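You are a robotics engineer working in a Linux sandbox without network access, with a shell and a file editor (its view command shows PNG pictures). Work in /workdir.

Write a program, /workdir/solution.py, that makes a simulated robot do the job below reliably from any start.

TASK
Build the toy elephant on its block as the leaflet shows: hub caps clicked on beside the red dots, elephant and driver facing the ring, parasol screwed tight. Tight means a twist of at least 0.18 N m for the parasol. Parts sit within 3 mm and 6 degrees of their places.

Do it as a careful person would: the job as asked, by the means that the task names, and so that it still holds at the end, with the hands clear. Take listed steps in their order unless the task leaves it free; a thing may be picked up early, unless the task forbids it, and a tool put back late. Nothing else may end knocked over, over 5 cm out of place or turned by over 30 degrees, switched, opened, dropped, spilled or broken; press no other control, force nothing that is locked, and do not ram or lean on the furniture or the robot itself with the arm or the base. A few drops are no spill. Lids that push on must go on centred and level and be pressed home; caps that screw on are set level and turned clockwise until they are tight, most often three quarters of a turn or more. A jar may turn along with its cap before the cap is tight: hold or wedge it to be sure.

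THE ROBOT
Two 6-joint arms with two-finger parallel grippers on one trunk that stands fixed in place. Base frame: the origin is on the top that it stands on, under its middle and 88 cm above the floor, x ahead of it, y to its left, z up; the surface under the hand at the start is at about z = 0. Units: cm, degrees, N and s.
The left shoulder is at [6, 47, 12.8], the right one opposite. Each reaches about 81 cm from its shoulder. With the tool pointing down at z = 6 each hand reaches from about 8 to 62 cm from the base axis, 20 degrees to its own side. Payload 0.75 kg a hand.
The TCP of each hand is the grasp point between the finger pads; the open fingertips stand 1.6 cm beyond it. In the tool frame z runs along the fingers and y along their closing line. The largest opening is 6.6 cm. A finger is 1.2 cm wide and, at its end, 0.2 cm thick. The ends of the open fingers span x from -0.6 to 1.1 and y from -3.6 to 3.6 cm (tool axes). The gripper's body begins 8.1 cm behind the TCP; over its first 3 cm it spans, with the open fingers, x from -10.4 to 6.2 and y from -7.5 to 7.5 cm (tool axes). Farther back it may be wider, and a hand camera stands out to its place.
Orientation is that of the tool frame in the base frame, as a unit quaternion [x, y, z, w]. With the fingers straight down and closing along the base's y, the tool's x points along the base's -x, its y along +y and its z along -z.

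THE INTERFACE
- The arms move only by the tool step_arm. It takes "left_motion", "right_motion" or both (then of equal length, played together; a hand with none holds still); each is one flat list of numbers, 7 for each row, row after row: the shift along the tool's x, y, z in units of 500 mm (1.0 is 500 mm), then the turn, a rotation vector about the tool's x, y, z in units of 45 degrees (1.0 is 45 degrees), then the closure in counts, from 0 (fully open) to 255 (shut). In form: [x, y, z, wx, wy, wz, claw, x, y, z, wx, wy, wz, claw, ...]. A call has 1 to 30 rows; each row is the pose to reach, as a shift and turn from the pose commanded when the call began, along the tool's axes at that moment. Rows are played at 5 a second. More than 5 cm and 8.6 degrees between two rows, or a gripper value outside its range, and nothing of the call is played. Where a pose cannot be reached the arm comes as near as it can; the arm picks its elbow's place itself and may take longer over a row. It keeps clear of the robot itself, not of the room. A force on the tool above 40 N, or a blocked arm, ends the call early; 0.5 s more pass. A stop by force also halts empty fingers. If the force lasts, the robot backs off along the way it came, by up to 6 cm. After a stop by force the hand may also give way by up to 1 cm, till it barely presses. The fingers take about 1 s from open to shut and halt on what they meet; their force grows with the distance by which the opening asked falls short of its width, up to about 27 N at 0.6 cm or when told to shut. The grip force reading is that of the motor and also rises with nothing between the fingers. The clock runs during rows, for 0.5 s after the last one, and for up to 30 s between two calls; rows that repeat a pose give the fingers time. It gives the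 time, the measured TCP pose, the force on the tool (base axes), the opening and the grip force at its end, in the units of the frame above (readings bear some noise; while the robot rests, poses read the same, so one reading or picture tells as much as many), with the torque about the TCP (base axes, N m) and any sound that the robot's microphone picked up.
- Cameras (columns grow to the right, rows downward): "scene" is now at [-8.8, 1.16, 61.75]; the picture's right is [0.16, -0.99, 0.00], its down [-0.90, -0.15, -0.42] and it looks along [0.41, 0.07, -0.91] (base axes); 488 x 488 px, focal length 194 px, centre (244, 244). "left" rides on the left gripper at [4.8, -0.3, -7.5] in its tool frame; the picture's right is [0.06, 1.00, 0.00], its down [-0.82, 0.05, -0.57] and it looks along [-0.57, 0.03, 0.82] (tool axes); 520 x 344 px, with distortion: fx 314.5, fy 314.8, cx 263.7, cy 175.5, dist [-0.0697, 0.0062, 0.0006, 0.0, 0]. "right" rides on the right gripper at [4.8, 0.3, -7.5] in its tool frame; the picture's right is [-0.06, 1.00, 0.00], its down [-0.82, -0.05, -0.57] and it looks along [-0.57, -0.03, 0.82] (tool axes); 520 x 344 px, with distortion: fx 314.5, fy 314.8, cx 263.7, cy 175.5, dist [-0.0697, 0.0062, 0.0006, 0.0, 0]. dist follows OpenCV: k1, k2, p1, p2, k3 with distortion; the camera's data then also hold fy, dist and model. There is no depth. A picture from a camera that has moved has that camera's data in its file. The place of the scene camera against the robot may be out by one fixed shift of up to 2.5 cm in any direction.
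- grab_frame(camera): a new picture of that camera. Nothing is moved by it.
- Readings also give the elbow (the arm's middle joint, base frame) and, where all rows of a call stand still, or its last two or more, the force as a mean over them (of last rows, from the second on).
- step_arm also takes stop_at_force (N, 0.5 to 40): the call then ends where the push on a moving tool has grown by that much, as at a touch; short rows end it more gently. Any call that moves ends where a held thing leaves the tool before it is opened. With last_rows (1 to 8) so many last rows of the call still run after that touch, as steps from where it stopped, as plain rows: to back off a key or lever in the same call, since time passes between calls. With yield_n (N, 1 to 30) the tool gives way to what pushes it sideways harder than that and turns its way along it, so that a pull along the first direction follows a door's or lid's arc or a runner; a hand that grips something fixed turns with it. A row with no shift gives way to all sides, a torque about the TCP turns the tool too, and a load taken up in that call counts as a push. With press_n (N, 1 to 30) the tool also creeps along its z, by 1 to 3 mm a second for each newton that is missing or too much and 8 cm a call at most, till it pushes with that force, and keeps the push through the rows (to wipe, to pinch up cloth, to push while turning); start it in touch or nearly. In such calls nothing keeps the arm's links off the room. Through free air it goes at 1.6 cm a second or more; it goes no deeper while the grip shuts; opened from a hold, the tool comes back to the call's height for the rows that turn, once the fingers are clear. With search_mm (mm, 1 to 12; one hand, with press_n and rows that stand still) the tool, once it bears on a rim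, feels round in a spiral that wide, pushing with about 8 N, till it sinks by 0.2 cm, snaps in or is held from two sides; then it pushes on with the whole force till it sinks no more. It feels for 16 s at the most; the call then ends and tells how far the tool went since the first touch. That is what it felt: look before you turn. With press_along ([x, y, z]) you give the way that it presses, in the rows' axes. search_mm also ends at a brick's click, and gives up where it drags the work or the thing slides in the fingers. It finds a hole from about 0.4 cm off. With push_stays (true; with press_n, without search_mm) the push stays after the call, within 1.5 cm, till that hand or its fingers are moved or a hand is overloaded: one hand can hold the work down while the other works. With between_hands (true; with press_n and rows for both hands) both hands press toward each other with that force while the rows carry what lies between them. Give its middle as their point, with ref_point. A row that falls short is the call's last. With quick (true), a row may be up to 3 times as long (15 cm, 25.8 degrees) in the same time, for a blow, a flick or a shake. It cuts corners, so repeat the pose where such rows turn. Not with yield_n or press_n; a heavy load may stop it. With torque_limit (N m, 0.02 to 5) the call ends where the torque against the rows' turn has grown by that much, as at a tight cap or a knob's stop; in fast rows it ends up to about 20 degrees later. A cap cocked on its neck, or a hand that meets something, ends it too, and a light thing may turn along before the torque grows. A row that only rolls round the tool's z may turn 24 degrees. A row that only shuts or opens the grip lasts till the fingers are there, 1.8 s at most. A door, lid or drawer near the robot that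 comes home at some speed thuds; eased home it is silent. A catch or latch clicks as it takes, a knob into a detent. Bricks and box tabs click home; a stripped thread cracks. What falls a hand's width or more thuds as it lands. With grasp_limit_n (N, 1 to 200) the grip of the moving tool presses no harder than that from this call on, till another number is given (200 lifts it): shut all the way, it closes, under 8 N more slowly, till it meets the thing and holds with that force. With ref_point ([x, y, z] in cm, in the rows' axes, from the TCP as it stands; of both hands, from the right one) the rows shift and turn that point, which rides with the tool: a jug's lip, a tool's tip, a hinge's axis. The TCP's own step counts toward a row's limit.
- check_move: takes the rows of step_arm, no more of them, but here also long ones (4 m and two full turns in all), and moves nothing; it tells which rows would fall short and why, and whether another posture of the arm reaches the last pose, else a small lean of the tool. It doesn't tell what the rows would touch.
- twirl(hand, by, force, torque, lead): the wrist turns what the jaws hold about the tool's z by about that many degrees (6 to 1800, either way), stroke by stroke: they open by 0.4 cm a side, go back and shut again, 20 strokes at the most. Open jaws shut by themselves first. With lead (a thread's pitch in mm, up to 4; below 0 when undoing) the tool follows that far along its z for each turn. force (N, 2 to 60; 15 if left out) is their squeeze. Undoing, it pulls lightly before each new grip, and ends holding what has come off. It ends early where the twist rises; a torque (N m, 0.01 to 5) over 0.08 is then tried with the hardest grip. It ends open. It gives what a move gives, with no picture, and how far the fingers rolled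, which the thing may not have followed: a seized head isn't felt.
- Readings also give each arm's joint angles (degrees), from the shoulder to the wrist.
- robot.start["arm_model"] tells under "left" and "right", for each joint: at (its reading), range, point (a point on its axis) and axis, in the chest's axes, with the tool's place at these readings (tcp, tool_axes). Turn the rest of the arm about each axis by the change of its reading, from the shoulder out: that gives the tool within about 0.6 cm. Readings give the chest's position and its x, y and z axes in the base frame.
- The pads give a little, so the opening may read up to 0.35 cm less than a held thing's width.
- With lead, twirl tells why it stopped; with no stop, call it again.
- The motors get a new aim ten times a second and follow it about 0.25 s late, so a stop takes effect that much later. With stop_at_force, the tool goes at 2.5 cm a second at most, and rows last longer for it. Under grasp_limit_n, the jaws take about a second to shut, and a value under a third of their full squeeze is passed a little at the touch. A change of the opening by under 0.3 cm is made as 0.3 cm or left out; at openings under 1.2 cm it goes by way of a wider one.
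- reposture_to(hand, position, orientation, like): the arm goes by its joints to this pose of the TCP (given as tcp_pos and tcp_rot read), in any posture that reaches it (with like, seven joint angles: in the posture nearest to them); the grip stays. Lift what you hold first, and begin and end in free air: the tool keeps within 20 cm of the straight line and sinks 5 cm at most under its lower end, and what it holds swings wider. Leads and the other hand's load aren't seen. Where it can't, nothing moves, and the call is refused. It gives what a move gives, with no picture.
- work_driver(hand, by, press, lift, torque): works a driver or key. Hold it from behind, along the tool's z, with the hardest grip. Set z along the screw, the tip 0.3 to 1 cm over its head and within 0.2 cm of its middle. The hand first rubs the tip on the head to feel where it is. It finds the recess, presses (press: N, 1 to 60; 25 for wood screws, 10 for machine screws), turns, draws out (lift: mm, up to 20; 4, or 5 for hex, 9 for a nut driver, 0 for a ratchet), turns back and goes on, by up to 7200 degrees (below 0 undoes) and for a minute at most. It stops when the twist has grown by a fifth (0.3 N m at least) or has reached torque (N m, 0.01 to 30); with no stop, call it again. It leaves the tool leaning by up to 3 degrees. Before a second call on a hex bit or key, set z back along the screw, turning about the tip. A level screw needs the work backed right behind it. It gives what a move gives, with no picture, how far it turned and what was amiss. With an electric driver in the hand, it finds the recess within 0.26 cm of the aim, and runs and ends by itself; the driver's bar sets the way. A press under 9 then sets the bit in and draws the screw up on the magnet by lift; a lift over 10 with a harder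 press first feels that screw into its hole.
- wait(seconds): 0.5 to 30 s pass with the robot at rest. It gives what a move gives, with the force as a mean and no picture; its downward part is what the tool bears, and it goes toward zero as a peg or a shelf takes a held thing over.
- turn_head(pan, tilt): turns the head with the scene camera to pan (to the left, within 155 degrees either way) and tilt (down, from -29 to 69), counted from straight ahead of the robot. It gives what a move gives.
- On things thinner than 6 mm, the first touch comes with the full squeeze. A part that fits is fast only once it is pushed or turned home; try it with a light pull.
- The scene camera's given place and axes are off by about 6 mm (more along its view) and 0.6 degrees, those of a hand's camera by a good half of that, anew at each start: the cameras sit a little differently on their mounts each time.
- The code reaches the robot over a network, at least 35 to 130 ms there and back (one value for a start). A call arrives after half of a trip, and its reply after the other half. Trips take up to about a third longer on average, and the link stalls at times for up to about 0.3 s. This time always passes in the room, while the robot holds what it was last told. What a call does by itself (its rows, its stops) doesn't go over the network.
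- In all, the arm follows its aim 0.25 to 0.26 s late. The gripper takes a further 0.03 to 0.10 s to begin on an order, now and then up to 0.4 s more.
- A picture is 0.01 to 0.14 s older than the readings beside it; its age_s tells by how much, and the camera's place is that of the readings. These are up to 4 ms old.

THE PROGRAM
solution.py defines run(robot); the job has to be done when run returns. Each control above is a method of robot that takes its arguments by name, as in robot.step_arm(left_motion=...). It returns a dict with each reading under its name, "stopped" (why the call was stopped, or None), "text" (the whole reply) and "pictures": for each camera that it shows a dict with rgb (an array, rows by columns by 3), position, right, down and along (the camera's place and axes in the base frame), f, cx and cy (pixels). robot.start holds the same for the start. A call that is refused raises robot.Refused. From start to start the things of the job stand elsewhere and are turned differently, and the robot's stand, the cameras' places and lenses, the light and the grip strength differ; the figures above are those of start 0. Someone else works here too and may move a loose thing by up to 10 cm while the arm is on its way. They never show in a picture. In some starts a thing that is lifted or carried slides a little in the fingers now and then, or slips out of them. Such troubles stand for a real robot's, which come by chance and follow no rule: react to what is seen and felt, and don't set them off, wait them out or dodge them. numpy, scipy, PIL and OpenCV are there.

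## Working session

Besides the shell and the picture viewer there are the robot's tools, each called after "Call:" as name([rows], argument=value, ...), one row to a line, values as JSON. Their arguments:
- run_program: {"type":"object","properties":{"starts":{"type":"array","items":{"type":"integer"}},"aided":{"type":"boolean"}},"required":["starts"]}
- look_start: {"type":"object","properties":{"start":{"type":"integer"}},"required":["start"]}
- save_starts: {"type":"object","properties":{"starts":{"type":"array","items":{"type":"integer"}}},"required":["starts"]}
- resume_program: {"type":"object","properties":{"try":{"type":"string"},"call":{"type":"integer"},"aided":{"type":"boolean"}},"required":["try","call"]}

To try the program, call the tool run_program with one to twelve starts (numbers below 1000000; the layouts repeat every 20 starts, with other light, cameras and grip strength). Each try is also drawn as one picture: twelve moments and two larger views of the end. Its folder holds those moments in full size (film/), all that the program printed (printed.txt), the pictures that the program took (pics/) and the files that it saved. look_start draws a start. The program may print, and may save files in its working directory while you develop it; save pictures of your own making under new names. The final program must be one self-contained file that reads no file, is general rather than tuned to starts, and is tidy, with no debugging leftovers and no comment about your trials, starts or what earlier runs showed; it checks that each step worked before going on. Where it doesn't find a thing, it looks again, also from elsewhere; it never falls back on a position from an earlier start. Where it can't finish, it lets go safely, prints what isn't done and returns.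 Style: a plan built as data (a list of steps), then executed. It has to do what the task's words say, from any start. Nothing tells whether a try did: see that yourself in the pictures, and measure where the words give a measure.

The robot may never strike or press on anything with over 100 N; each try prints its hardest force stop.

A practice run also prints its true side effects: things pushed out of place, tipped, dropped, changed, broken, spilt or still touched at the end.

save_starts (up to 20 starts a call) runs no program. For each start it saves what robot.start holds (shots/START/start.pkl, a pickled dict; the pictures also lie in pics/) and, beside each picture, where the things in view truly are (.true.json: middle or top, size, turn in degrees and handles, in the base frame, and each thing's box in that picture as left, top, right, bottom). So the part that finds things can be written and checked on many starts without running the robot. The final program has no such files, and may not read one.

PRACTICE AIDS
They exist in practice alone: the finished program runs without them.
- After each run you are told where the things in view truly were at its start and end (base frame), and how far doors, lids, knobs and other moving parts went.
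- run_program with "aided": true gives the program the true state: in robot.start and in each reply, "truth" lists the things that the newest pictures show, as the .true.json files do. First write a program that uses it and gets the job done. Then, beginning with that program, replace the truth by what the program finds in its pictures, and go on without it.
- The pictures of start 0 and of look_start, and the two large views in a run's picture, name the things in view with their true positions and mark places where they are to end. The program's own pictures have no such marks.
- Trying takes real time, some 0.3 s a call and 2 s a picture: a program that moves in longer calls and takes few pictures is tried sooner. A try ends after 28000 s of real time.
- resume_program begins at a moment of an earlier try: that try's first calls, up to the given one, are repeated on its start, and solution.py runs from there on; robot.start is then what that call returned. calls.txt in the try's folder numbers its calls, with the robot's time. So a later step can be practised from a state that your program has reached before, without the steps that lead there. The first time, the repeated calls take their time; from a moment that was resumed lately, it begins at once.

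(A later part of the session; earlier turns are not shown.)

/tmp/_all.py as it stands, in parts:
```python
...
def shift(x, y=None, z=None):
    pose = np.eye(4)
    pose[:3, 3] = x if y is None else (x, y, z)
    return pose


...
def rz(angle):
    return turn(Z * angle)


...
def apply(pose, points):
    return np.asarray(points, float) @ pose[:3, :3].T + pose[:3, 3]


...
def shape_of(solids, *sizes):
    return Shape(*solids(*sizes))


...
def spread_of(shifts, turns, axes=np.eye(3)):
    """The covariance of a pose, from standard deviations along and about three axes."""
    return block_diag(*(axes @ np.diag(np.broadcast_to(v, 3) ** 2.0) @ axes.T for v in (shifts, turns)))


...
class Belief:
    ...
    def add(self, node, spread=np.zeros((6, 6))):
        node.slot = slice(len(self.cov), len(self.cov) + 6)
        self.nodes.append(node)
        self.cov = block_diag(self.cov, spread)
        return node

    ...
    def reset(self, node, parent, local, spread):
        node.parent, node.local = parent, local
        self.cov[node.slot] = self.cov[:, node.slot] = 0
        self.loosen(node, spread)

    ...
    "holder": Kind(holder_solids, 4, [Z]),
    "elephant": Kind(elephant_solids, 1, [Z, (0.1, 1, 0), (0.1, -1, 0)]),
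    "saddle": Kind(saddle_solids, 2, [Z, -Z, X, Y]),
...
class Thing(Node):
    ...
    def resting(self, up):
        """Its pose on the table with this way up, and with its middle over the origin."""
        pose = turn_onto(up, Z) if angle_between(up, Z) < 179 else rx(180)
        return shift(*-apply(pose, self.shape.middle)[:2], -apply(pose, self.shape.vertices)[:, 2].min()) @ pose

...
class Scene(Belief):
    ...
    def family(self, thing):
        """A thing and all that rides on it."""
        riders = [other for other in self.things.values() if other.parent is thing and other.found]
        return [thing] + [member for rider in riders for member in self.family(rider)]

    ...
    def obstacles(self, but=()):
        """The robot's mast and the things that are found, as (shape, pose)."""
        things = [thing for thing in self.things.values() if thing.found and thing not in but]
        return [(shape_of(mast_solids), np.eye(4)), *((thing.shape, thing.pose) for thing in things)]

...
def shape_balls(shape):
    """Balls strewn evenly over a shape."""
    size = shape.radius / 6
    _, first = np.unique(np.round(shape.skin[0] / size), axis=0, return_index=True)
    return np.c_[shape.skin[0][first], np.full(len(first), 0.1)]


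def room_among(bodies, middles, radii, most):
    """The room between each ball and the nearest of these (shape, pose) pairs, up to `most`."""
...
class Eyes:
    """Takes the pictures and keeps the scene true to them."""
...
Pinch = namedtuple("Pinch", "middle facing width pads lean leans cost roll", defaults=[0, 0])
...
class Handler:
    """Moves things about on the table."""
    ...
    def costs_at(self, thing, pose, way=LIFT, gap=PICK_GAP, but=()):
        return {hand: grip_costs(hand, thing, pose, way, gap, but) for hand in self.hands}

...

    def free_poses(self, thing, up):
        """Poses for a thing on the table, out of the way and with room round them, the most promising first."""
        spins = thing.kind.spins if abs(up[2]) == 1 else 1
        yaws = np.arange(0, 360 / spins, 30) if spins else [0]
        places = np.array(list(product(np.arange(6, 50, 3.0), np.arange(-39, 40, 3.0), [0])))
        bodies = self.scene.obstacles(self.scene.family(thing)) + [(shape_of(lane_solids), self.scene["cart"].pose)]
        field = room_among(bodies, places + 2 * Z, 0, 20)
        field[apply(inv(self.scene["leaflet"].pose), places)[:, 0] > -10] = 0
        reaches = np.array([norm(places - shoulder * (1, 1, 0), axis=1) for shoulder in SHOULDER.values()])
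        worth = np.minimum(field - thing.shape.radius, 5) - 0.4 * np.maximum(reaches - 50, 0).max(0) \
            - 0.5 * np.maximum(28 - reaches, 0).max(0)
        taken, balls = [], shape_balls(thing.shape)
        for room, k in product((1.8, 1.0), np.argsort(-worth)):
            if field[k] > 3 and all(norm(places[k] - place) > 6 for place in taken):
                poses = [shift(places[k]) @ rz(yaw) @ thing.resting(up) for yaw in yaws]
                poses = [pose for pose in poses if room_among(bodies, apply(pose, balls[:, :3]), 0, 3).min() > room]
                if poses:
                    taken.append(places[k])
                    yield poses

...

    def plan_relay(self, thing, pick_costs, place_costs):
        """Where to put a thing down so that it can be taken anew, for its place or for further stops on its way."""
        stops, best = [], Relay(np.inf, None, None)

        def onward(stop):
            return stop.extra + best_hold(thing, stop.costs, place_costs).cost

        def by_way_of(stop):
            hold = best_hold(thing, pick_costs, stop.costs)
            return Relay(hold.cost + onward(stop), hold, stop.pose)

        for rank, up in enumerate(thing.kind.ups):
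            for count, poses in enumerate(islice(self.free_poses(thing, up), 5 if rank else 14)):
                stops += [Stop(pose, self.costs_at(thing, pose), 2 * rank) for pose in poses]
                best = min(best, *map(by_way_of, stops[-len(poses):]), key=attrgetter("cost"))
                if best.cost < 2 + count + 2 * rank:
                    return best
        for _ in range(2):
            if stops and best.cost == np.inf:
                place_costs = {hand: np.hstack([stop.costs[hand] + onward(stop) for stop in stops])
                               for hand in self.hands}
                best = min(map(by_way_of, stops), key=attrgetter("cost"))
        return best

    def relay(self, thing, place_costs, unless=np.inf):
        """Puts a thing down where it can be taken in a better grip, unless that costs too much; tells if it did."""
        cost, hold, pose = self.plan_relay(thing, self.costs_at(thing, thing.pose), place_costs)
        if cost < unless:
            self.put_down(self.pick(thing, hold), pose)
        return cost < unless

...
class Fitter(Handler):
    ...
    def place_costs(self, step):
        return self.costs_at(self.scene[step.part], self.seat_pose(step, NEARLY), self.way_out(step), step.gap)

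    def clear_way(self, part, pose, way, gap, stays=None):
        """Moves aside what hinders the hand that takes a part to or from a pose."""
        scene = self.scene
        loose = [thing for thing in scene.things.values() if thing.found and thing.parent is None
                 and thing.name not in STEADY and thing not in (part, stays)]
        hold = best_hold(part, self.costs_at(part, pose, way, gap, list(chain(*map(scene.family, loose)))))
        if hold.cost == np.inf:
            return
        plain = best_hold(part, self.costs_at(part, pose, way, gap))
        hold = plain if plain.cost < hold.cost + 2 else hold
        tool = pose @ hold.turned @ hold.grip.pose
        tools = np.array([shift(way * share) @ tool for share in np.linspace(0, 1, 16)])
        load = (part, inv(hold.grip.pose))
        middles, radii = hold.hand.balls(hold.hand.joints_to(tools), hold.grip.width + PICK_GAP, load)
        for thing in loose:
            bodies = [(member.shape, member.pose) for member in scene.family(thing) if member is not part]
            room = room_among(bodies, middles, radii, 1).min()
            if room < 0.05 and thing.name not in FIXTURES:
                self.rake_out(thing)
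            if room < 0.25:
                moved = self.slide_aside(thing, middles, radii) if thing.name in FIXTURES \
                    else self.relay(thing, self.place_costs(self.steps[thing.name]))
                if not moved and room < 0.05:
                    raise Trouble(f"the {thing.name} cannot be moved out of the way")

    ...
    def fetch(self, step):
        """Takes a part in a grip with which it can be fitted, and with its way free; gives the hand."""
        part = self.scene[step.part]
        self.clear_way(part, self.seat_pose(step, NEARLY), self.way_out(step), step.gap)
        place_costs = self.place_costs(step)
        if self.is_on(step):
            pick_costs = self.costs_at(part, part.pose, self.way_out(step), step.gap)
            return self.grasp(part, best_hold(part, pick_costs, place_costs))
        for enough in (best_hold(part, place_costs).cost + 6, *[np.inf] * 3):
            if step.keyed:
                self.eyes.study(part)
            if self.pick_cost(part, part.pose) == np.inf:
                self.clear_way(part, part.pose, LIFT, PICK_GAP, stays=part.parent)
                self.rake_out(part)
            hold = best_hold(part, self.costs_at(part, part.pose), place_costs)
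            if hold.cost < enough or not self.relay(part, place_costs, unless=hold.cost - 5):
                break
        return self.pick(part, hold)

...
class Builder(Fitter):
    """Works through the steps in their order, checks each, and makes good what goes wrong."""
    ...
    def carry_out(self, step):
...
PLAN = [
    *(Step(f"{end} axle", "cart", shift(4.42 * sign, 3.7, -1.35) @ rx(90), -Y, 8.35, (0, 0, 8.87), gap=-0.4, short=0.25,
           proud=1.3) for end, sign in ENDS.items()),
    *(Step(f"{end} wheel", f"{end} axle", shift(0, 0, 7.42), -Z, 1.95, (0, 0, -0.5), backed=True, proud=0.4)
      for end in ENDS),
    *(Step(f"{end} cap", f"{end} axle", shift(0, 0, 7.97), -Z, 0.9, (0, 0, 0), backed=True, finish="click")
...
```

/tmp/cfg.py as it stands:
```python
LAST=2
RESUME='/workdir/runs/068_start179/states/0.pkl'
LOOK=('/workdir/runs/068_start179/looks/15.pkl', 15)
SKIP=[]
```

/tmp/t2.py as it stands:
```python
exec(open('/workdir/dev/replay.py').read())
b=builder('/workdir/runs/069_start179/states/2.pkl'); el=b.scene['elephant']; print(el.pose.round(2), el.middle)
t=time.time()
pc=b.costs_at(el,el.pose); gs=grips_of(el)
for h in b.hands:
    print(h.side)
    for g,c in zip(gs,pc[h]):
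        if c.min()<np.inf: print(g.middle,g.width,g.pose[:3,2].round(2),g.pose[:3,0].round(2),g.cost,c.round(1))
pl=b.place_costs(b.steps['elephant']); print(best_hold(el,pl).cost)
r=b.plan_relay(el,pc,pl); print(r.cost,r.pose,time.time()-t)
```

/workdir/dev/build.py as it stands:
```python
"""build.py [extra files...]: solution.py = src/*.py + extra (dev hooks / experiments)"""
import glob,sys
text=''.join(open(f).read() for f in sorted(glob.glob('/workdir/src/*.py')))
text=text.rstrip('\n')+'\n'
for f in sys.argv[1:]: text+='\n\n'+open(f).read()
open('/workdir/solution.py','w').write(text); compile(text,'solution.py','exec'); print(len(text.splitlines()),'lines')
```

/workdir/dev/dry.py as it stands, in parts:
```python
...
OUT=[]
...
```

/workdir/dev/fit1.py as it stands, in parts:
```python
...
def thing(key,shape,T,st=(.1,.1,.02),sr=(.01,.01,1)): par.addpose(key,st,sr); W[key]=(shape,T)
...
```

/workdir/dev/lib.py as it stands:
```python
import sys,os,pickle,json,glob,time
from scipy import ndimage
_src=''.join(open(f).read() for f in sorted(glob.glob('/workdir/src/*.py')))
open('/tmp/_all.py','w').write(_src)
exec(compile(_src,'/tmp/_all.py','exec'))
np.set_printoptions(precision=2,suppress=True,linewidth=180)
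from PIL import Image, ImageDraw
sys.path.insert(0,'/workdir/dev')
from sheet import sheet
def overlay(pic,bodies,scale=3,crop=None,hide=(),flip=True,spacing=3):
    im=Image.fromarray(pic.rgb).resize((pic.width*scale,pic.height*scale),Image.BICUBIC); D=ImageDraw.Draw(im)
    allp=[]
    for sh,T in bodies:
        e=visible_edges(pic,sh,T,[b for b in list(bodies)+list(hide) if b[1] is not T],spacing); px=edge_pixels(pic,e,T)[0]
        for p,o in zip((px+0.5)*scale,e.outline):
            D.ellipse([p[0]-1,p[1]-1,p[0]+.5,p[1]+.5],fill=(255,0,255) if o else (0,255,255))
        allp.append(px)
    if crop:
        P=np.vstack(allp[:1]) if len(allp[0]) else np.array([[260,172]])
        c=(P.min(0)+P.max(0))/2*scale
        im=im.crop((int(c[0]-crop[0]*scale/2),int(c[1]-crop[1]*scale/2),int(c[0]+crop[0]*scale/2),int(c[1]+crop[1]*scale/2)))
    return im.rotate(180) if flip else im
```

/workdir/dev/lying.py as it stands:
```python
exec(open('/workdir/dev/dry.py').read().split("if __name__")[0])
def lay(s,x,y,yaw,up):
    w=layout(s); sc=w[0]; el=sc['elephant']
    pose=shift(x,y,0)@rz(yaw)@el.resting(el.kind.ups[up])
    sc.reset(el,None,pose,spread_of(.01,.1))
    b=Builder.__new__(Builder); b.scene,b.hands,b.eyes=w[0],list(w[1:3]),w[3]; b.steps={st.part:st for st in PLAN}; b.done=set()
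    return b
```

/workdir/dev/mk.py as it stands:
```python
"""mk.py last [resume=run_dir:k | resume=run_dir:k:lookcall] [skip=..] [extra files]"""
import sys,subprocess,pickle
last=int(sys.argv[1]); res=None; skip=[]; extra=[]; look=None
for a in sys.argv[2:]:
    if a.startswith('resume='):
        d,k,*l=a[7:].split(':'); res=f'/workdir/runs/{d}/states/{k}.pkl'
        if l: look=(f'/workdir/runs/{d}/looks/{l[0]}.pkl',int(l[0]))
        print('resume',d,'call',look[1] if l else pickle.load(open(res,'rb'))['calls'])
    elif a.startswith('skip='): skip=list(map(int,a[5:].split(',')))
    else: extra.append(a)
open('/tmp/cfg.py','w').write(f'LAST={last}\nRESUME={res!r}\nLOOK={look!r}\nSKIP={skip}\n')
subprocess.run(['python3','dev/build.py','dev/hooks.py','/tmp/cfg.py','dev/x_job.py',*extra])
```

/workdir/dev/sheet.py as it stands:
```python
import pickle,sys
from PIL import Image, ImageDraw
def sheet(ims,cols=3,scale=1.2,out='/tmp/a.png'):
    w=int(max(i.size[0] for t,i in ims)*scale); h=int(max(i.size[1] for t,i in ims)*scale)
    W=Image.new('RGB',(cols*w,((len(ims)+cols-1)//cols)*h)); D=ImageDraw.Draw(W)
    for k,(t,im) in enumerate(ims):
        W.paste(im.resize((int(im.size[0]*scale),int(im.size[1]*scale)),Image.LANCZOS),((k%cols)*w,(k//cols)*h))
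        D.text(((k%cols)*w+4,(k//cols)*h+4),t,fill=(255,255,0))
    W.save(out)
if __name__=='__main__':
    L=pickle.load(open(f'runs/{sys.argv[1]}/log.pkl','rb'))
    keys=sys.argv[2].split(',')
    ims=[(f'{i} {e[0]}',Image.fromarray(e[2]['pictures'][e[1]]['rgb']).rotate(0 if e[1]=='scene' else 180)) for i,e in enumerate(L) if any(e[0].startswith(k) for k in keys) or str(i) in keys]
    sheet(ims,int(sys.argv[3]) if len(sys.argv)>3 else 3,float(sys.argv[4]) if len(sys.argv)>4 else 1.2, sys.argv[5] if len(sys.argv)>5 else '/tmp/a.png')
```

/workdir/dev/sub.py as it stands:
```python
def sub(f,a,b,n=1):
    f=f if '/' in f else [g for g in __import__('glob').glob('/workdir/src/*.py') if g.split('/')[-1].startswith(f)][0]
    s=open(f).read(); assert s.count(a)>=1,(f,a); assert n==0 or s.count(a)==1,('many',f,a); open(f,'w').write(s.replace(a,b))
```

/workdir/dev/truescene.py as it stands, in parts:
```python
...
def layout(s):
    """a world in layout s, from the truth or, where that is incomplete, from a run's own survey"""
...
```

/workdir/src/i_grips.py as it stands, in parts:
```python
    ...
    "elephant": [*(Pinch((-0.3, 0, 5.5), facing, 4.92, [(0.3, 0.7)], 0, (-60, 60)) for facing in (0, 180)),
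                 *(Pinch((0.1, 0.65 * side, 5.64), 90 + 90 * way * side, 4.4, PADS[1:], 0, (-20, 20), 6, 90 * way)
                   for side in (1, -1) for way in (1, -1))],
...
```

```bash
cd /workdir; cp -r src /tmp/src_ctx16_a; python3 - <<'E'
exec(open('/workdir/dev/sub.py').read())
sub('f_', "[Z, (0.1, 1, 0), (0.1, -1, 0)]", "[Z, (-0.08, 1, 0.02), (-0.08, -1, 0.02)]")
sub('j_', '''    def free_poses(self, thing, up):
        """Poses for a thing on the table, out of the way and with room round them, the most promising first."""''',
'''    def free_poses(self, thing, up, briefly=False):
        """Poses for a thing with room round them, the most promising first; only briefly may it lie in the lane."""''')
sub('j_', '''        bodies = self.scene.obstacles(self.scene.family(thing)) + [(shape_of(lane_solids), self.scene["cart"].pose)]
''', '''        lane = [] if briefly else [(shape_of(lane_solids), self.scene["cart"].pose)]
        bodies = self.scene.obstacles(self.scene.family(thing)) + lane
''')
sub('j_', "def plan_relay(self, thing, pick_costs, place_costs):", "def plan_relay(self, thing, pick_costs, place_costs, briefly):")
sub('j_', "islice(self.free_poses(thing, up), 5 if rank else 14)):", "islice(self.free_poses(thing, up, briefly), 5 if rank else 14)):")
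sub('j_', "def relay(self, thing, place_costs, unless=np.inf):", "def relay(self, thing, place_costs, unless=np.inf, briefly=False):")
sub('j_', "self.plan_relay(thing, self.costs_at(thing, thing.pose), place_costs)", "self.plan_relay(thing, self.costs_at(thing, thing.pose), place_costs, briefly)")
sub('k_', '''                    else self.relay(thing, self.place_costs(self.steps[thing.name]))
''', '''                    else self.relay(thing, self.place_costs(self.steps[thing.name])) or self.relay(thing, None)
''')
sub('k_', '''            if hold.cost < enough or not self.relay(part, place_costs, unless=hold.cost - 5):
                break
''', '''            if hold.cost < enough or not (self.relay(part, place_costs, unless=hold.cost - 5)
                                          or hold.cost == np.inf and self.relay(part, place_costs, briefly=True)):
                break
''')
E
cat > dev/fuzz_lying.py <<'E'
exec(open('/workdir/dev/lying.py').read())
import itertools
def case(s,seed,up):
    global STAT
    rng=np.random.default_rng(seed*100+s); w=layout(s); sc=w[0]; el=sc['elephant']; m=el.middle
    others=sc.obstacles([el]); balls=shape_balls(el.shape)[:,:3]
    for _ in range(500):
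        a=rng.uniform(0,6.3); r=rng.uniform(3,10); pose=shift(m[0]+r*np.cos(a),m[1]+r*np.sin(a),0)@rz(rng.uniform(0,360))@el.resting(el.kind.ups[up])
        if room_among(others,apply(pose,balls),0,3).min()>0.3: break
    sc.reset(el,None,pose,spread_of(.01,.1))
    b=Builder.__new__(Builder); b.scene,b.hands,b.eyes=w[0],list(w[1:3]),w[3]; b.steps={st.part:st for st in PLAN}; b.done=set()
    for st in PLAN[:6]: sc.reset(sc[st.part],sc[st.base],st.seat,spread_of(.01,.1)); b.done.add(st.part)
    STAT=dict(rows=0,calls=0,looks=0); OUT.clear(); t0=time.time(); m=el.middle
    try: b.carry_out(PLAN[6])
    except Trouble as e: OUT.append(f'FAIL {e}')
    print(s,seed,up,m[:2].round(0),'%.0fs'%(time.time()-t0),' '.join(OUT),flush=True)
Eyes.hunt=lambda s,t:None
_pd=Handler.put_down
def pd(self,hand,pose): OUT.append('put%s'%apply(pose,hand.held.shape.middle).round(0)); return _pd(self,hand,pose)
Handler.put_down=pd
if __name__=='__main__':
    for s in map(int,sys.argv[1].split(',')): case(s,int(sys.argv[2]),int(sys.argv[3]))
E
sed -i "s/^open('\/tmp\/_all.py','w').write(_src)/open('\/tmp\/_all.py','w').write(_src)/" dev/lib.py
L=0,1,2,3,4,5,6,7,8,9,10,11,12,13,14,15,16,17,18,19
(timeout 280 python3 dev/fuzz_lying.py $L 0 1 > /tmp/o1 2>&1 & timeout 280 python3 dev/fuzz_lying.py $L 1 2 > /tmp/o2 2>&1; wait); cat /tmp/o1 /tmp/o2 | cut -c1-200
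```

```text
0 0 1 [30. 16.] 6s eleph:l7/90
1 0 1 [40. 35.] 5s eleph:l10/-90 <l tight 0.09 2.75 glide/back_off>
2 0 1 [54. 34.] 5s eleph:l7/-90
3 0 1 [41. 12.] 6s eleph:l6/-0
4 0 1 [51. 22.] 1s eleph:l6/63
5 0 1 [45. 27.] 1s eleph:l6/63
6 0 1 [26. 29.] 6s eleph:l7/90
7 0 1 [42. 29.] 6s eleph:l6/-0
8 0 1 [36. 25.] 6s eleph:l6/-0
9 0 1 [34.  3.] 5s eleph:l6/-0
10 0 1 [48. 14.] 7s eleph:l6/-90
11 0 1 [34. 19.] 6s eleph:l7/90
12 0 1 [38. 24.] 6s eleph:l6/63
13 0 1 [33. 19.] 4s eleph:l6/-0
14 0 1 [39.  8.] 1s eleph:l6/63
15 0 1 [44.  9.] 1s eleph:l6/63
16 0 1 [39. 13.] 1s eleph:l6/63
17 0 1 [33. 13.] 6s eleph:l6/-0
18 0 1 [29. 24.] 4s eleph:l7/-0
19 0 1 [27. 22.] 5s eleph:l6/63
0 1 2 [37. 29.] 11s eleph:l8/90 <l tight 0.05 2.90 glide/settle> put[ 30. -12.   3.] <l tight 0.05 2.75 glide/back_off> eleph:r6/90
1 1 2 [41. 34.] 9s eleph:linf/-60 FAIL no hand finds a grip on the elephant
2 1 2 [58. 35.] 6s eleph:l7/-90 put[21. -3.  3.] eleph:r6/-90
3 1 2 [38. 20.] 7s eleph:l6/90 put[15.  3.  3.] eleph:r8/90 <r tight 0.05 2.90 glide/settle> <r tight 0.01 2.77 glide/back_off>
4 1 2 [51. 19.] 7s eleph:l7/-90 put[21. -9.  3.] eleph:r6/-63
5 1 2 [40. 17.] 9s eleph:linf/-60 FAIL no hand finds a grip on the elephant
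6 1 2 [31. 26.] 13s eleph:l6/-63 put[33.  9.  3.] eleph:r7/90
7 1 2 [41. 18.] 7s eleph:l9/90 put[ 30. -18.   3.] eleph:r6/-90
8 1 2 [38. 20.] 8s eleph:l7/90 put[15.  0.  3.] eleph:r6/90
9 1 2 [27. 13.] 12s eleph:l6/-0 put[30.  6.  3.] eleph:r8/90
10 1 2 [49. 12.] 8s eleph:l7/-90 put[18.  3.  3.] eleph:r8/-90
11 1 2 [32. 17.] 9s eleph:linf/-60 FAIL no hand finds a grip on the elephant
12 1 2 [38. 11.] 12s eleph:l6/-0 put[12. 21.  3.] eleph:l7/90 <l tight 0.05 2.90 glide/settle> put[12. -9.  3.] <l tight 0.05 2.75 glide/back_off> eleph:r7/90
13 1 2 [37. 17.] 10s eleph:l6/-0 put[30. 12.  3.] eleph:r7/90
14 1 2 [46.  8.] 7s eleph:l6/90 put[15.  3.  3.] eleph:r6/90
15 1 2 [45. 10.] 8s eleph:l6/-0 put[18.  0.  3.] eleph:r6/-0
16 1 2 [42. 22.] 6s eleph:l6/-0 put[21. -0.  3.] eleph:r6/-0
17 1 2 [34. 13.] 7s eleph:r8/90
18 1 2 [37. 26.] 5s eleph:l8/90 <l tight 0.05 2.90 glide/settle> put[9. 9. 3.] <l tight 0.05 2.75 glide/back_off> eleph:r10/90 <r tight 0.05 2.90 glide/settle> <r tight 0.01 2.76 glide/back_off>
19 1 2 [41. 24.] 11s eleph:l6/-0 put[36. 12.  3.] eleph:r7/90
```

```bash
cd /workdir; python3 - <<'E'
exec(open('/workdir/dev/sub.py').read())
sub('j_', '''            for count, poses in enumerate(islice(self.free_poses(thing, up, briefly), 5 if rank else 14)):
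''', '''            places = 5 if rank and not briefly else 14
            for count, poses in enumerate(islice(self.free_poses(thing, up, briefly), places)):
''')
E
python3 dev/mk.py 11 resume=068_start179:0:15
(timeout 280 python3 dev/fuzz_lying.py 1,5,11 1 2 > /tmp/o1 2>&1 & timeout 280 python3 dev/fuzz_lying.py 1,5,11,19 2 2 > /tmp/o2 2>&1; wait); cat /tmp/o1 /tmp/o2 | cut -c1-200
```

```text
2723 lines
resume 068_start179 call 15
1 1 2 [41. 34.] 11s eleph:linf/-60 FAIL no hand finds a grip on the elephant
5 1 2 [40. 17.] 11s eleph:linf/-60 FAIL no hand finds a grip on the elephant
11 1 2 [32. 17.] 11s eleph:linf/-60 FAIL no hand finds a grip on the elephant
1 2 2 [42. 36.] 12s eleph:linf/-60 FAIL no hand finds a grip on the elephant
5 2 2 [50. 22.] 12s eleph:linf/-60 FAIL no hand finds a grip on the elephant
11 2 2 [30. 20.] 11s eleph:linf/-60 FAIL no hand finds a grip on the elephant
19 2 2 [34. 13.] 4s eleph:r10/90 <r tight 0.05 2.90 glide/settle> <r tight 0.01 2.77 glide/back_off>
```

Call:
resume_program(try="062_start179", call=16)

```text
start 179: the program ran to its end; ended at 369 s after 122 calls; force stops 0; side effects: none; picture: runs/070_start179/film.png
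truly, at the start (base frame, cm): wheeled axle middle [7.1, 15.3, 3.0], turned 96.0 degrees; spoked wheel middle [7.4, -12.7, 3.0], turned 17.0 degrees; wheeled axle middle [13.9, 16.0, 3.0], turned 96.0 degrees; spoked wheel middle [13.9, -10.8, 3.0], turned 17.0 degrees; brass elephant middle [35.8, 17.3, 5.0], turned 24.0 degrees; red saddle middle [35.0, 35.3, 1.7], turned -180.0 degrees; round seat middle [16.9, 29.3, 1.0], turned 15.0 degrees; elephant driver middle [39.3, -1.8, 2.0], turned 47.0 degrees; parasol middle [19.8, -33.7, 2.4], turned 158.0 degrees; toy cart middle [26.8, -2.0, 4.7], turned -90.0 degrees; toy elephant leaflet middle [54.8, -3.4, 13.3], turned -89.0 degrees; parasol block middle [36.6, -27.0, 1.0], turned -90.0 degrees; wheel rack middle [11.6, -14.6, 1.2], turned -73.0 degrees; axle rest middle [10.5, 15.8, 1.6], turned -84.0 degrees
truly, at the end (base frame, cm): wheeled axle middle [7.1, 15.3, 3.0], turned 96.0 degrees; spoked wheel middle [7.4, -12.7, 3.0], turned 17.0 degrees; wheeled axle middle [13.9, 16.0, 3.0], turned 96.0 degrees; spoked wheel middle [13.9, -10.8, 3.0], turned 17.0 degrees; brass elephant middle [26.8, 12.9, 2.7], turned 105.0 degrees; red saddle middle [35.0, 35.3, 1.7], turned -180.0 degrees; round seat middle [16.9, 29.3, 1.0], turned 15.0 degrees; elephant driver middle [39.3, -1.8, 2.0], turned 47.0 degrees; red hub cap middle [15.7, -16.7, 3.0], turned 17.0 degrees; parasol middle [19.8, -33.7, 2.4], turned 158.0 degrees; parasol block middle [36.6, -27.0, 1.0], turned -90.0 degrees
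Setback: the fingers missed the elephant.
Setback: the fingers missed the elephant.
Setback: the fingers missed the elephant.
Setback: the fingers missed the elephant.
Setback: the fingers missed the elephant.
Setback: the fingers missed the elephant.
Setback: the fingers missed the elephant.
undone ['front axle', 'rear axle', 'front wheel', 'rear wheel', 'front cap', 'rear cap', 'elephant', 'saddle', 'seat', 'driver', 'parasol'] calls 137
```

```bash
cd /workdir; grep -v "^\S* \S*     " runs/070_start179/log.txt | grep -v "headfit" | cut -c1-200 | sed -n 5,42p; grep "grip left 0.00" runs/070_start179/log.txt; ls runs/070_start179/looks | tr '\n' ' '
```

```text
[22 67] search left elephant True [28.33 13.76  2.74] up [-0.08 -1.    0.02] share 0.65
[23 67] look left elephant:0.63/376 cart:0.70/160 block:0.77/102 rest:0.57/213 rear_axle:0.55/89 driver:0.71/68 front_wheel:0.00/0? cpu 0.1
[23 67] CONFIRM elephant True
[24 76] move left rows/pace 1.0 err [ 0.07 -0.09  0.13] at [29.06 30.63 12.3 ] F [ 8.4 -5.3  2.5] op 6.60
[25 76] look left saddle:0.74/251 cpu 0.1
[25 76] CONFIRM saddle True
[25 76] STEP front axle
[25 76] RAKE elephant [28.31 13.78  2.75]
[25 76] RAKED elephant [28.31 13.78  2.75]
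[25 76] PICK elephant left cost 6.0 lean -63 z [ 0.02 -0.08 -1.  ]
[26 89] move left rows/pace 1.0 err [-0.09  0.24 -0.05] at [26.09 15.95  8.51] F [-5.7  4.7 -3.1] op 6.60
[27 89] look left elephant:0.62/662 cart:0.70/241 block:0.74/198 rack:0.74/43 driver:0.68/86 front_cap:0.00/0? cpu 0.4
[28 92] move left rows/pace 0.3 err [-0.08  0.11 -0.08] at [26.12 15.61  6.66] F [-3.5  4.1 -3.6] op 6.60
[29 92] look left elephant:0.62/718 cart:0.71/191 block:0.75/221 driver:0.64/75 front_cap:0.00/0? cpu 0.2
[30 94] grip left 6.60 -> 6.6 0.1
[31 96] move left rows/pace 0.2 err [ 0.13 -0.17 -0.09] at [26.36 15.13  4.45] F [ 5.3 -7.9  0.8] op 6.60
[32 98] move left rows/pace 0.2 err [-0.   -0.03  0.07] at [26.23 15.28  4.61] F [ 1.2 -1.9 -0.2] op 6.60
[33 98] look left elephant:0.62/701 block:0.73/205 cart:0.70/64 driver:0.73/44 cpu 0.3
[34 101] grip left 0.00 -> 4.91 32.3
[34 101] TROUBLE the fingers missed the elephant
[34 101] STATE 1
[35 102] grip left 6.11 -> 6.11 0.1
[36 106] move left rows/pace 0.25 err [ 0.17 -0.06  0.05] at [26.39 15.59  8.72] F [ 4.9 -6.3  0.7] op 6.11
[37 110] move left rows/pace 1.0 err [ 0.02  0.06 -0.1 ] at [28.3  48.02 30.  ] F [-2.2  0.6 -6.4] op 6.11
[40 118] move left rows/pace 1.0 err [-0.04  0.02 -0.12] at [19.46 22.35 16.11] F [ 0.2 -0.9 -2.1] op 6.11
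[41 119] grip left 6.60 -> 6.6 0.0
[42 119] look left rest:0.69/470 rear_axle:0.62/156 elephant:0.64/312 front_axle:0.66/138 rack:0.67/70 seat:0.68/143 front_wheel:0.60/102 rear_wheel:0.00/0? rear_cap:0.65/34 cpu 0.2
[42 119] CONFIRM rest True
[42 119] STEP front axle
[42 119] RAKE elephant [28.13 13.69  2.66]
[42 119] RAKED elephant [28.13 13.69  2.66]
[42 119] PICK elephant left cost 6.8 lean -90 z [-0.13  0.23 -0.96]
[43 132] move left rows/pace 1.0 err [-0.12 -0.04 -0.01] at [26.71 13.88  8.22] F [ 2.8 -4.1  0.5] op 6.60
[44 132] look left elephant:0.59/635 block:0.80/160 cart:0.74/37 cpu 0.3
[45 134] move left rows/pace 0.3 err [ 0.06 -0.05 -0.08] at [26.62 14.32  6.4 ] F [ 3.4 -4.6 -0.4] op 6.60
[46 134] look left elephant:0.61/698 cpu 0.2
[47 136] grip left 6.60 -> 6.6 0.0
[48 139] move left rows/pace 0.2 err [0.01 0.05 0.05] at [26.29 14.92  4.42] F [-2.4  2.9 -3.1] op 6.60
[34 101] grip left 0.00 -> 4.91 32.3
[50 141] grip left 0.00 -> 4.91 32.1
[67 184] grip left 0.00 -> 4.91 31.0
[84 231] grip left 0.00 -> 4.91 32.0
[100 274] grip left 0.00 -> 4.93 32.0
[116 314] grip left 0.00 -> 4.9 31.4
[134 360] grip left 0.00 -> 4.91 31.9
108.pkl 110.pkl 112.pkl 115.pkl 124.pkl 126.pkl 128.pkl 131.pkl 22.pkl 22_elephant.pkl 23.pkl 25.pkl 27.pkl 29.pkl 33.pkl 42.pkl 44.pkl 46.pkl 49.pkl 58.pkl 60.pkl 62.pkl 66.pkl 75.pkl 78.pkl 80.pkl 83.pkl 92.pkl 94.pkl 96.pkl 99.pkl 
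```

```bash
cd /workdir; python3 dev/show.py 070_start179 33,49 elephant,fingers 2; grep -n "def egg" -A8 src/b_shapes.py
```

```text
51:def egg(radii, pose, sides=24, **kind):
52-    a = np.linspace(0, np.pi, sides // 2 + 2)[1:-1]
53-    return lathe(zip(np.sin(a), -np.cos(a)), pose @ np.diag([*radii, 1]), sides, **kind)
54-
55-
56-def hose(points, radii, sides=12, **kind):
57-    """A bent rod through these points."""
58-    points = np.asarray(points, float)
59-    ways = np.gradient(points, axis=0)
```

View /tmp/a.png

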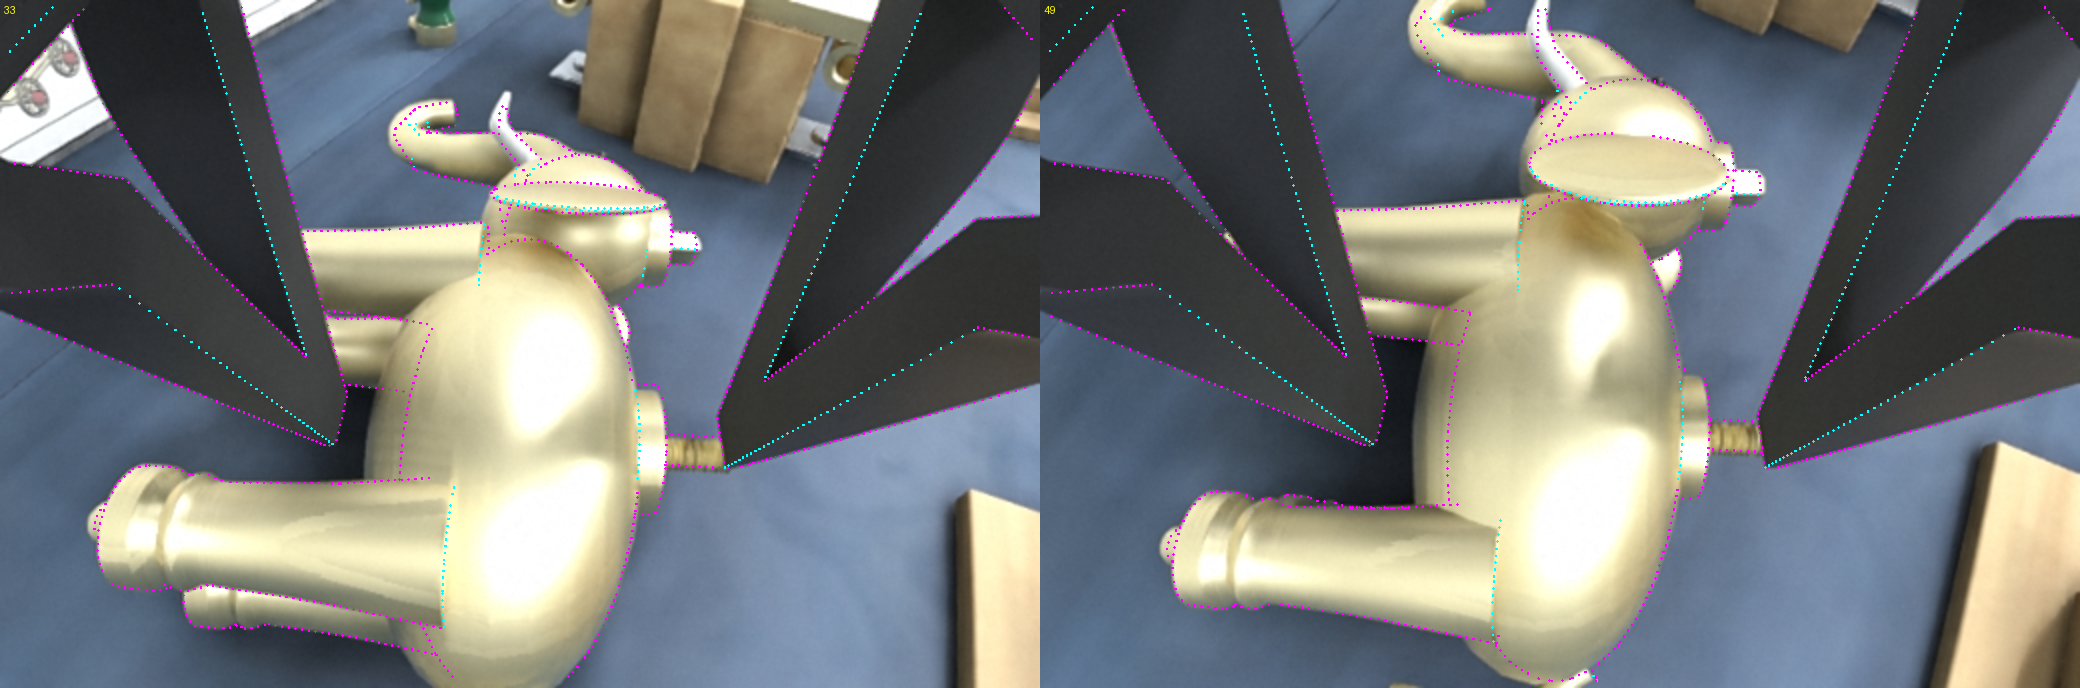

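```bash
cd /workdir; python3 - <<'E'
exec(open('/workdir/dev/sub.py').read())
sub('i_', "Pinch((0.1, 0.65 * side, 5.64), 90 + 90 * way * side, 4.4,", "Pinch((0.1, 0.65 * side, 5.38), 90 + 90 * way * side, 4.9,")
sub('j_', '''            places = 5 if rank and not briefly else 14
            for count, poses in enumerate(islice(self.free_poses(thing, up, briefly), places)):
''', '''            for count, poses in enumerate(islice(self.free_poses(thing, up, briefly), 5 if rank else 14)):
''')
E
python3 dev/mk.py 11 resume=068_start179:0:15; python3 /tmp/t2.py 2>&1 | head -24; 
(timeout 280 python3 dev/fuzz_lying.py 0,3,19 1 2 > /tmp/o1 2>&1 & timeout 280 python3 dev/fuzz_lying.py 0,3,19 2 1 > /tmp/o2 2>&1; wait); cat /tmp/o1 /tmp/o2 | cut -c1-200
```

```text
2722 lines
resume 068_start179 call 15
[[-0.42  0.02 -0.91 31.28]
 [ 0.9  -0.08 -0.42 17.81]
 [-0.08 -1.    0.02  2.54]
 [ 0.    0.    0.    1.  ]] [28.25 13.83  2.8 ]
left
[ 0.1  -0.65  5.38] 4.9 [ 0.17  0.98 -0.  ] [-0.98  0.17 -0.  ] 6.4 [1.9]
[ 0.1  -0.65  5.38] 4.9 [ 0.  1. -0.] [-1.  0.  0.] 6.0 [1.5]
[ 0.1  -0.65  5.38] 4.9 [-0.17  0.98 -0.  ] [-0.98 -0.17  0.  ] 6.4 [1.]
[ 0.1  -0.65  5.38] 4.9 [-0.34  0.94 -0.  ] [-0.94 -0.34  0.  ] 6.8 [0.5]
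[ 0.1  -0.65  5.38] 4.9 [-0.34  0.94 -0.  ] [ 0.94  0.34 -0.  ] 6.8 [0.3]
[ 0.1  -0.65  5.38] 4.9 [-0.17  0.98 -0.  ] [ 0.98  0.17 -0.  ] 6.4 [0.]
[ 0.1  -0.65  5.38] 4.9 [ 0.  1. -0.] [ 1. -0.  0.] 6.0 [0.]
[ 0.1  -0.65  5.38] 4.9 [ 0.17  0.98 -0.  ] [ 0.98 -0.17  0.  ] 6.4 [0.]
[ 0.1  -0.65  5.38] 4.9 [ 0.34  0.94 -0.  ] [ 0.94 -0.34  0.  ] 6.8 [0.]
right
0.0
Traceback (most recent call last):
  File "/tmp/t2.py", line 10, in <module>
    r=b.plan_relay(el,pc,pl); print(r.cost,r.pose,time.time()-t)
TypeError: Handler.plan_relay() missing 1 required positional argument: 'briefly'
0 1 2 [37. 29.] 11s eleph:l8/90 <l tight 0.05 2.89 glide/settle> put[ 30. -12.   3.] <l tight 0.05 2.74 glide/back_off> eleph:r7/-0
3 1 2 [38. 20.] 7s eleph:l7/90 put[15.  3.  3.] eleph:r9/90 <r tight 0.05 2.89 glide/settle> <r tight -0.08 2.51 glide/back_off>
19 1 2 [41. 24.] 11s eleph:l6/-0 put[36. 12.  3.] eleph:r8/90 <r tight -0.08 2.51 glide/back_off>
0 2 1 [28. 14.] 6s eleph:l7/90
3 2 1 [39. 21.] 6s eleph:l6/90
19 2 1 [34. 13.] 5s eleph:l6/-0
```

Call:
resume_program(try="062_start179", call=16)

```text
start 179: the program ran to its end; ended at 1482 s after 677 calls; force stops 0; side effects: none; picture: runs/071_start179/film.png
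truly, at the start (base frame, cm): wheeled axle middle [7.1, 15.3, 3.0], turned 96.0 degrees; spoked wheel middle [7.4, -12.7, 3.0], turned 17.0 degrees; wheeled axle middle [13.9, 16.0, 3.0], turned 96.0 degrees; spoked wheel middle [13.9, -10.8, 3.0], turned 17.0 degrees; brass elephant middle [35.8, 17.3, 5.0], turned 24.0 degrees; red saddle middle [35.0, 35.3, 1.7], turned -180.0 degrees; round seat middle [16.9, 29.3, 1.0], turned 15.0 degrees; elephant driver middle [39.3, -1.8, 2.0], turned 47.0 degrees; parasol middle [19.8, -33.7, 2.4], turned 158.0 degrees; toy cart middle [26.8, -2.0, 4.7], turned -90.0 degrees; toy elephant leaflet middle [54.8, -3.4, 13.3], turned -89.0 degrees; parasol block middle [36.6, -27.0, 1.0], turned -90.0 degrees; wheel rack middle [11.6, -14.6, 1.2], turned -73.0 degrees; axle rest middle [10.5, 15.8, 1.6], turned -84.0 degrees
truly, at the end (base frame, cm): wheeled axle middle [23.2, -2.2, 4.3], turned -4.0 degrees; spoked wheel middle [31.8, -6.0, 4.2], turned 176.0 degrees; wheeled axle middle [32.0, -2.6, 4.3], turned -4.0 degrees; brass elephant middle [25.5, -1.8, 10.0], turned -95.0 degrees; red saddle middle [28.0, -2.0, 12.0], turned 83.0 degrees; round seat middle [28.1, -2.0, 14.7], turned 143.0 degrees; elephant driver middle [22.7, -1.6, 16.1], turned -96.0 degrees; red hub cap middle [31.7, -7.2, 4.3], turned -4.0 degrees; parasol middle [28.0, -2.0, 17.9], turned 101.0 degrees; parasol block middle [36.6, -27.0, 1.0], turned -90.0 degrees
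The parasol is tight at 0.60 N m.
undone [] calls 692
```

```bash
cd /workdir; grep -E "TROUBLE|PICK|PUT|DONE|END|REPLY.*N" runs/071_start179/log.txt | cut -c1-150; ls -la --time-style=full-iso runs/071_start179/states | head -20; ls -la --time-style=full-iso runs/071_start179/log.txt; python3 dev/build.py; cp solution.py /tmp/final_v3.py; diff /tmp/final_v2.py solution.py; awk 'length>120' solution.py | wc -l
```

```text
[25 76] PICK elephant left cost 6.0 lean -63 z [ 0.02 -0.08 -1.  ]
[36 104] PUT elephant [31.98 19.41  2.48] [-0.08 -1.    0.02]
[45 124] PICK front axle left cost 5.9 lean -100 z [-0.32 -0.2  -0.92]
[77 180] DONE front axle [0.28 0.02 2.51]
[80 188] PICK rear axle left cost 2.4 lean -100 z [-0.32 -0.2  -0.92]
[115 247] DONE rear axle [0.35 0.09 0.62]
[117 254] PICK front wheel right cost 1.7 lean 70 z [-0.09  0.31 -0.95]
[155 320] DONE front wheel [0.04 0.06 0.97]
[159 334] PICK rear wheel right cost 5.6 lean 60 z [-0.28  0.44 -0.85]
[200 411] DONE rear wheel [-0.01  0.09  0.58]
[203 423] PICK front cap right cost 3.2 lean 70 z [-0.1   0.34 -0.94]
[247 502] REPLY step_arm None {'heard': 'snap'}
[256 516] DONE front cap [0.15 0.14 0.54]
[259 529] PICK rear cap right cost 6.8 lean 80 z [-0.21  0.12 -0.97]
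[298 602] REPLY step_arm None {'heard': 'snap'}
[306 614] DONE rear cap [0.13 0.1  0.54]
[311 630] PICK elephant left cost 6.0 lean 0 z [-0.08  0.03 -1.  ]
[321 656] PUT elephant [31.03 12.58  2.48] [-0.08 -1.    0.02]
[332 679] PICK elephant right cost 8.0 lean 90 z [ 0.27  0.33 -0.91]
[367 764] DONE elephant [-0.01  0.07  0.54]
[371 776] PICK saddle left cost 1.1 lean -10 z [ 0.    0.17 -0.98]
[396 819] DONE saddle [0.04 0.02 2.57]
[398 825] PICK seat left cost 1.3 lean -30 z [ 0.09  0.49 -0.87]
[428 886] DONE seat [0.2  0.15 0.16]
[432 902] PICK driver right cost 2.2 lean -10 z [-0.14  0.11 -0.98]
[473 986] DONE driver [0.05 0.03 0.7 ]
[476 997] PICK parasol right cost 4.3 lean -80 z [ 0.02 -0.38 -0.92]
[507 1054] PICK parasol right cost 2.4 lean -10 z [-0.06  0.16 -0.99]
[674 1437] DONE parasol [0.08 0.02 1.44]
[692 1482] END [] cpu 172
total 25064
drwxr-xr-x 2 agent agent    4096 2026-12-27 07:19:34.346477572 +0000 .
drwxr-xr-x 6 agent agent    4096 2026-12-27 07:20:10.002478875 +0000 ..
-rw-r--r-- 1 agent agent 1969685 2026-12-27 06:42:39.478444453 +0000 0.pkl
-rw-r--r-- 1 agent agent 1970130 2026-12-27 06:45:35.953037765 +0000 1.pkl
-rw-r--r-- 1 agent agent 1971729 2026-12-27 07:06:24.574814911 +0000 10.pkl
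-rw-r--r-- 1 agent agent 1971894 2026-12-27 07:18:56.635206495 +0000 11.pkl
-rw-r--r-- 1 agent agent 1971898 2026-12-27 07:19:34.348776567 +0000 12.pkl
-rw-r--r-- 1 agent agent 1970363 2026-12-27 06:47:21.744807399 +0000 2.pkl
-rw-r--r-- 1 agent agent 1970859 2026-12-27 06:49:37.949005801 +0000 3.pkl
-rw-r--r-- 1 agent agent 1971031 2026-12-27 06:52:10.365047146 +0000 4.pkl
-rw-r--r-- 1 agent agent 1971199 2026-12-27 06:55:27.860848924 +0000 5.pkl
-rw-r--r-- 1 agent agent 1971376 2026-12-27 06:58:01.935517411 +0000 6.pkl
-rw-r--r-- 1 agent agent 1971201 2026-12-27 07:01:24.583269822 +0000 7.pkl
-rw-r--r-- 1 agent agent 1971379 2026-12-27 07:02:30.284249336 +0000 8.pkl
-rw-r--r-- 1 agent agent 1971543 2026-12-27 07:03:47.641852865 +0000 9.pkl
-rw-r--r-- 1 agent agent 87146 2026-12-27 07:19:38.718477731 +0000 runs/071_start179/log.txt
2590 lines
924c924
<     "elephant": Kind(elephant_solids, 1, [Z, (0.1, 1, 0), (0.1, -1, 0)]),
---
>     "elephant": Kind(elephant_solids, 1, [Z, (-0.08, 1, 0.02), (-0.08, -1, 0.02)]),
1746c1746
<                  *(Pinch((0.1, 0.65 * side, 5.64), 90 + 90 * way * side, 4.4, PADS[1:], 0, (-20, 20), 6, 90 * way)
---
>                  *(Pinch((0.1, 0.65 * side, 5.38), 90 + 90 * way * side, 4.9, PADS[1:], 0, (-20, 20), 6, 90 * way)
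1943,1944c1943,1944
<     def free_poses(self, thing, up):
<         """Poses for a thing on the table, out of the way and with room round them, the most promising first."""
---
>     def free_poses(self, thing, up, briefly=False):
>         """Poses for a thing with room round them, the most promising first; only briefly may it lie in the lane."""
1948c1948,1949
<         bodies = self.scene.obstacles(self.scene.family(thing)) + [(shape_of(lane_solids), self.scene["cart"].pose)]
---
>         lane = [] if briefly else [(shape_of(lane_solids), self.scene["cart"].pose)]
>         bodies = self.scene.obstacles(self.scene.family(thing)) + lane
1973c1974
<     def plan_relay(self, thing, pick_costs, place_costs):
---
>     def plan_relay(self, thing, pick_costs, place_costs, briefly):
1985c1986
<             for count, poses in enumerate(islice(self.free_poses(thing, up), 5 if rank else 14)):
---
>             for count, poses in enumerate(islice(self.free_poses(thing, up, briefly), 5 if rank else 14)):
1997c1998
<     def relay(self, thing, place_costs, unless=np.inf):
---
>     def relay(self, thing, place_costs, unless=np.inf, briefly=False):
1999c2000
<         cost, hold, pose = self.plan_relay(thing, self.costs_at(thing, thing.pose), place_costs)
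---
>         cost, hold, pose = self.plan_relay(thing, self.costs_at(thing, thing.pose), place_costs, briefly)
2144c2145
<                     else self.relay(thing, self.place_costs(self.steps[thing.name]))
---
>                     else self.relay(thing, self.place_costs(self.steps[thing.name])) or self.relay(thing, None)
2177c2178,2179
<             if hold.cost < enough or not self.relay(part, place_costs, unless=hold.cost - 5):
---
>             if hold.cost < enough or not (self.relay(part, place_costs, unless=hold.cost - 5)
>                                           or hold.cost == np.inf and self.relay(part, place_costs, briefly=True)):
0
```

```bash
cd /workdir; for r in runs/058_start14* runs/060_start* runs/061*; do [ -f $r/states/0.pkl ] && echo $r $(date -r $r/states/0.pkl +%T) $(date -r $r/log.txt +%T) $(wc -l < $r/calls.txt); done; for r in runs/062*; do echo $r $(date -r $r/solution.py +%T) $(date -r $r/pics/000_scene.png +%T) $(date -r $r/calls.txt +%T) $(wc -l < $r/calls.txt); done; uptime
```

```text
runs/058_start140 02:47:11 03:29:11 698
runs/058_start141 02:47:09 03:29:45 717
runs/058_start142 02:47:13 03:27:17 672
runs/058_start143 02:47:38 03:27:52 654
runs/058_start144 02:47:36 03:35:16 819
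runs/058_start145 02:46:43 03:33:11 789
runs/058_start146 02:46:42 03:26:03 650
runs/058_start147 02:47:13 03:28:53 659
runs/058_start148 02:46:45 03:25:42 632
runs/058_start149 02:46:43 03:29:23 681
runs/060_start150 04:25:48 05:02:39 697
runs/060_start157 04:26:21 04:55:43 658
runs/060_start160 04:26:06 05:02:56 781
runs/060_start161 04:26:23 04:57:45 647
runs/060_start162 04:25:47 05:02:04 723
runs/060_start163 04:26:20 05:00:28 737
runs/060_start164 04:25:48 04:59:06 678
runs/060_start165 04:26:05 05:00:25 748
runs/060_start166 04:26:02 04:55:19 658
runs/060_start167 04:25:47 04:57:37 684
runs/060_start168 04:26:03 04:56:33 634
runs/060_start169 04:26:23 05:00:17 708
runs/061_start169 05:16:58 05:21:03 413
runs/062_start170 05:32:16 00:00:00 00:00:00 668
runs/062_start171 05:32:07 00:00:00 00:00:00 751
runs/062_start172 05:32:13 00:00:00 00:00:00 755
runs/062_start173 05:31:38 00:00:00 00:00:00 711
runs/062_start174 05:32:42 00:00:00 00:00:00 656
runs/062_start175 05:32:10 00:00:00 00:00:00 779
runs/062_start176 05:31:43 00:00:00 00:00:00 750
runs/062_start177 05:32:40 00:00:00 00:00:00 730
runs/062_start178 05:31:41 00:00:00 00:00:00 801
runs/062_start179 05:31:42 00:00:00 00:00:00 99
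 07:21:57 up 22:07,  0 users,  load average: 0.42, 0.25, 0.16
```

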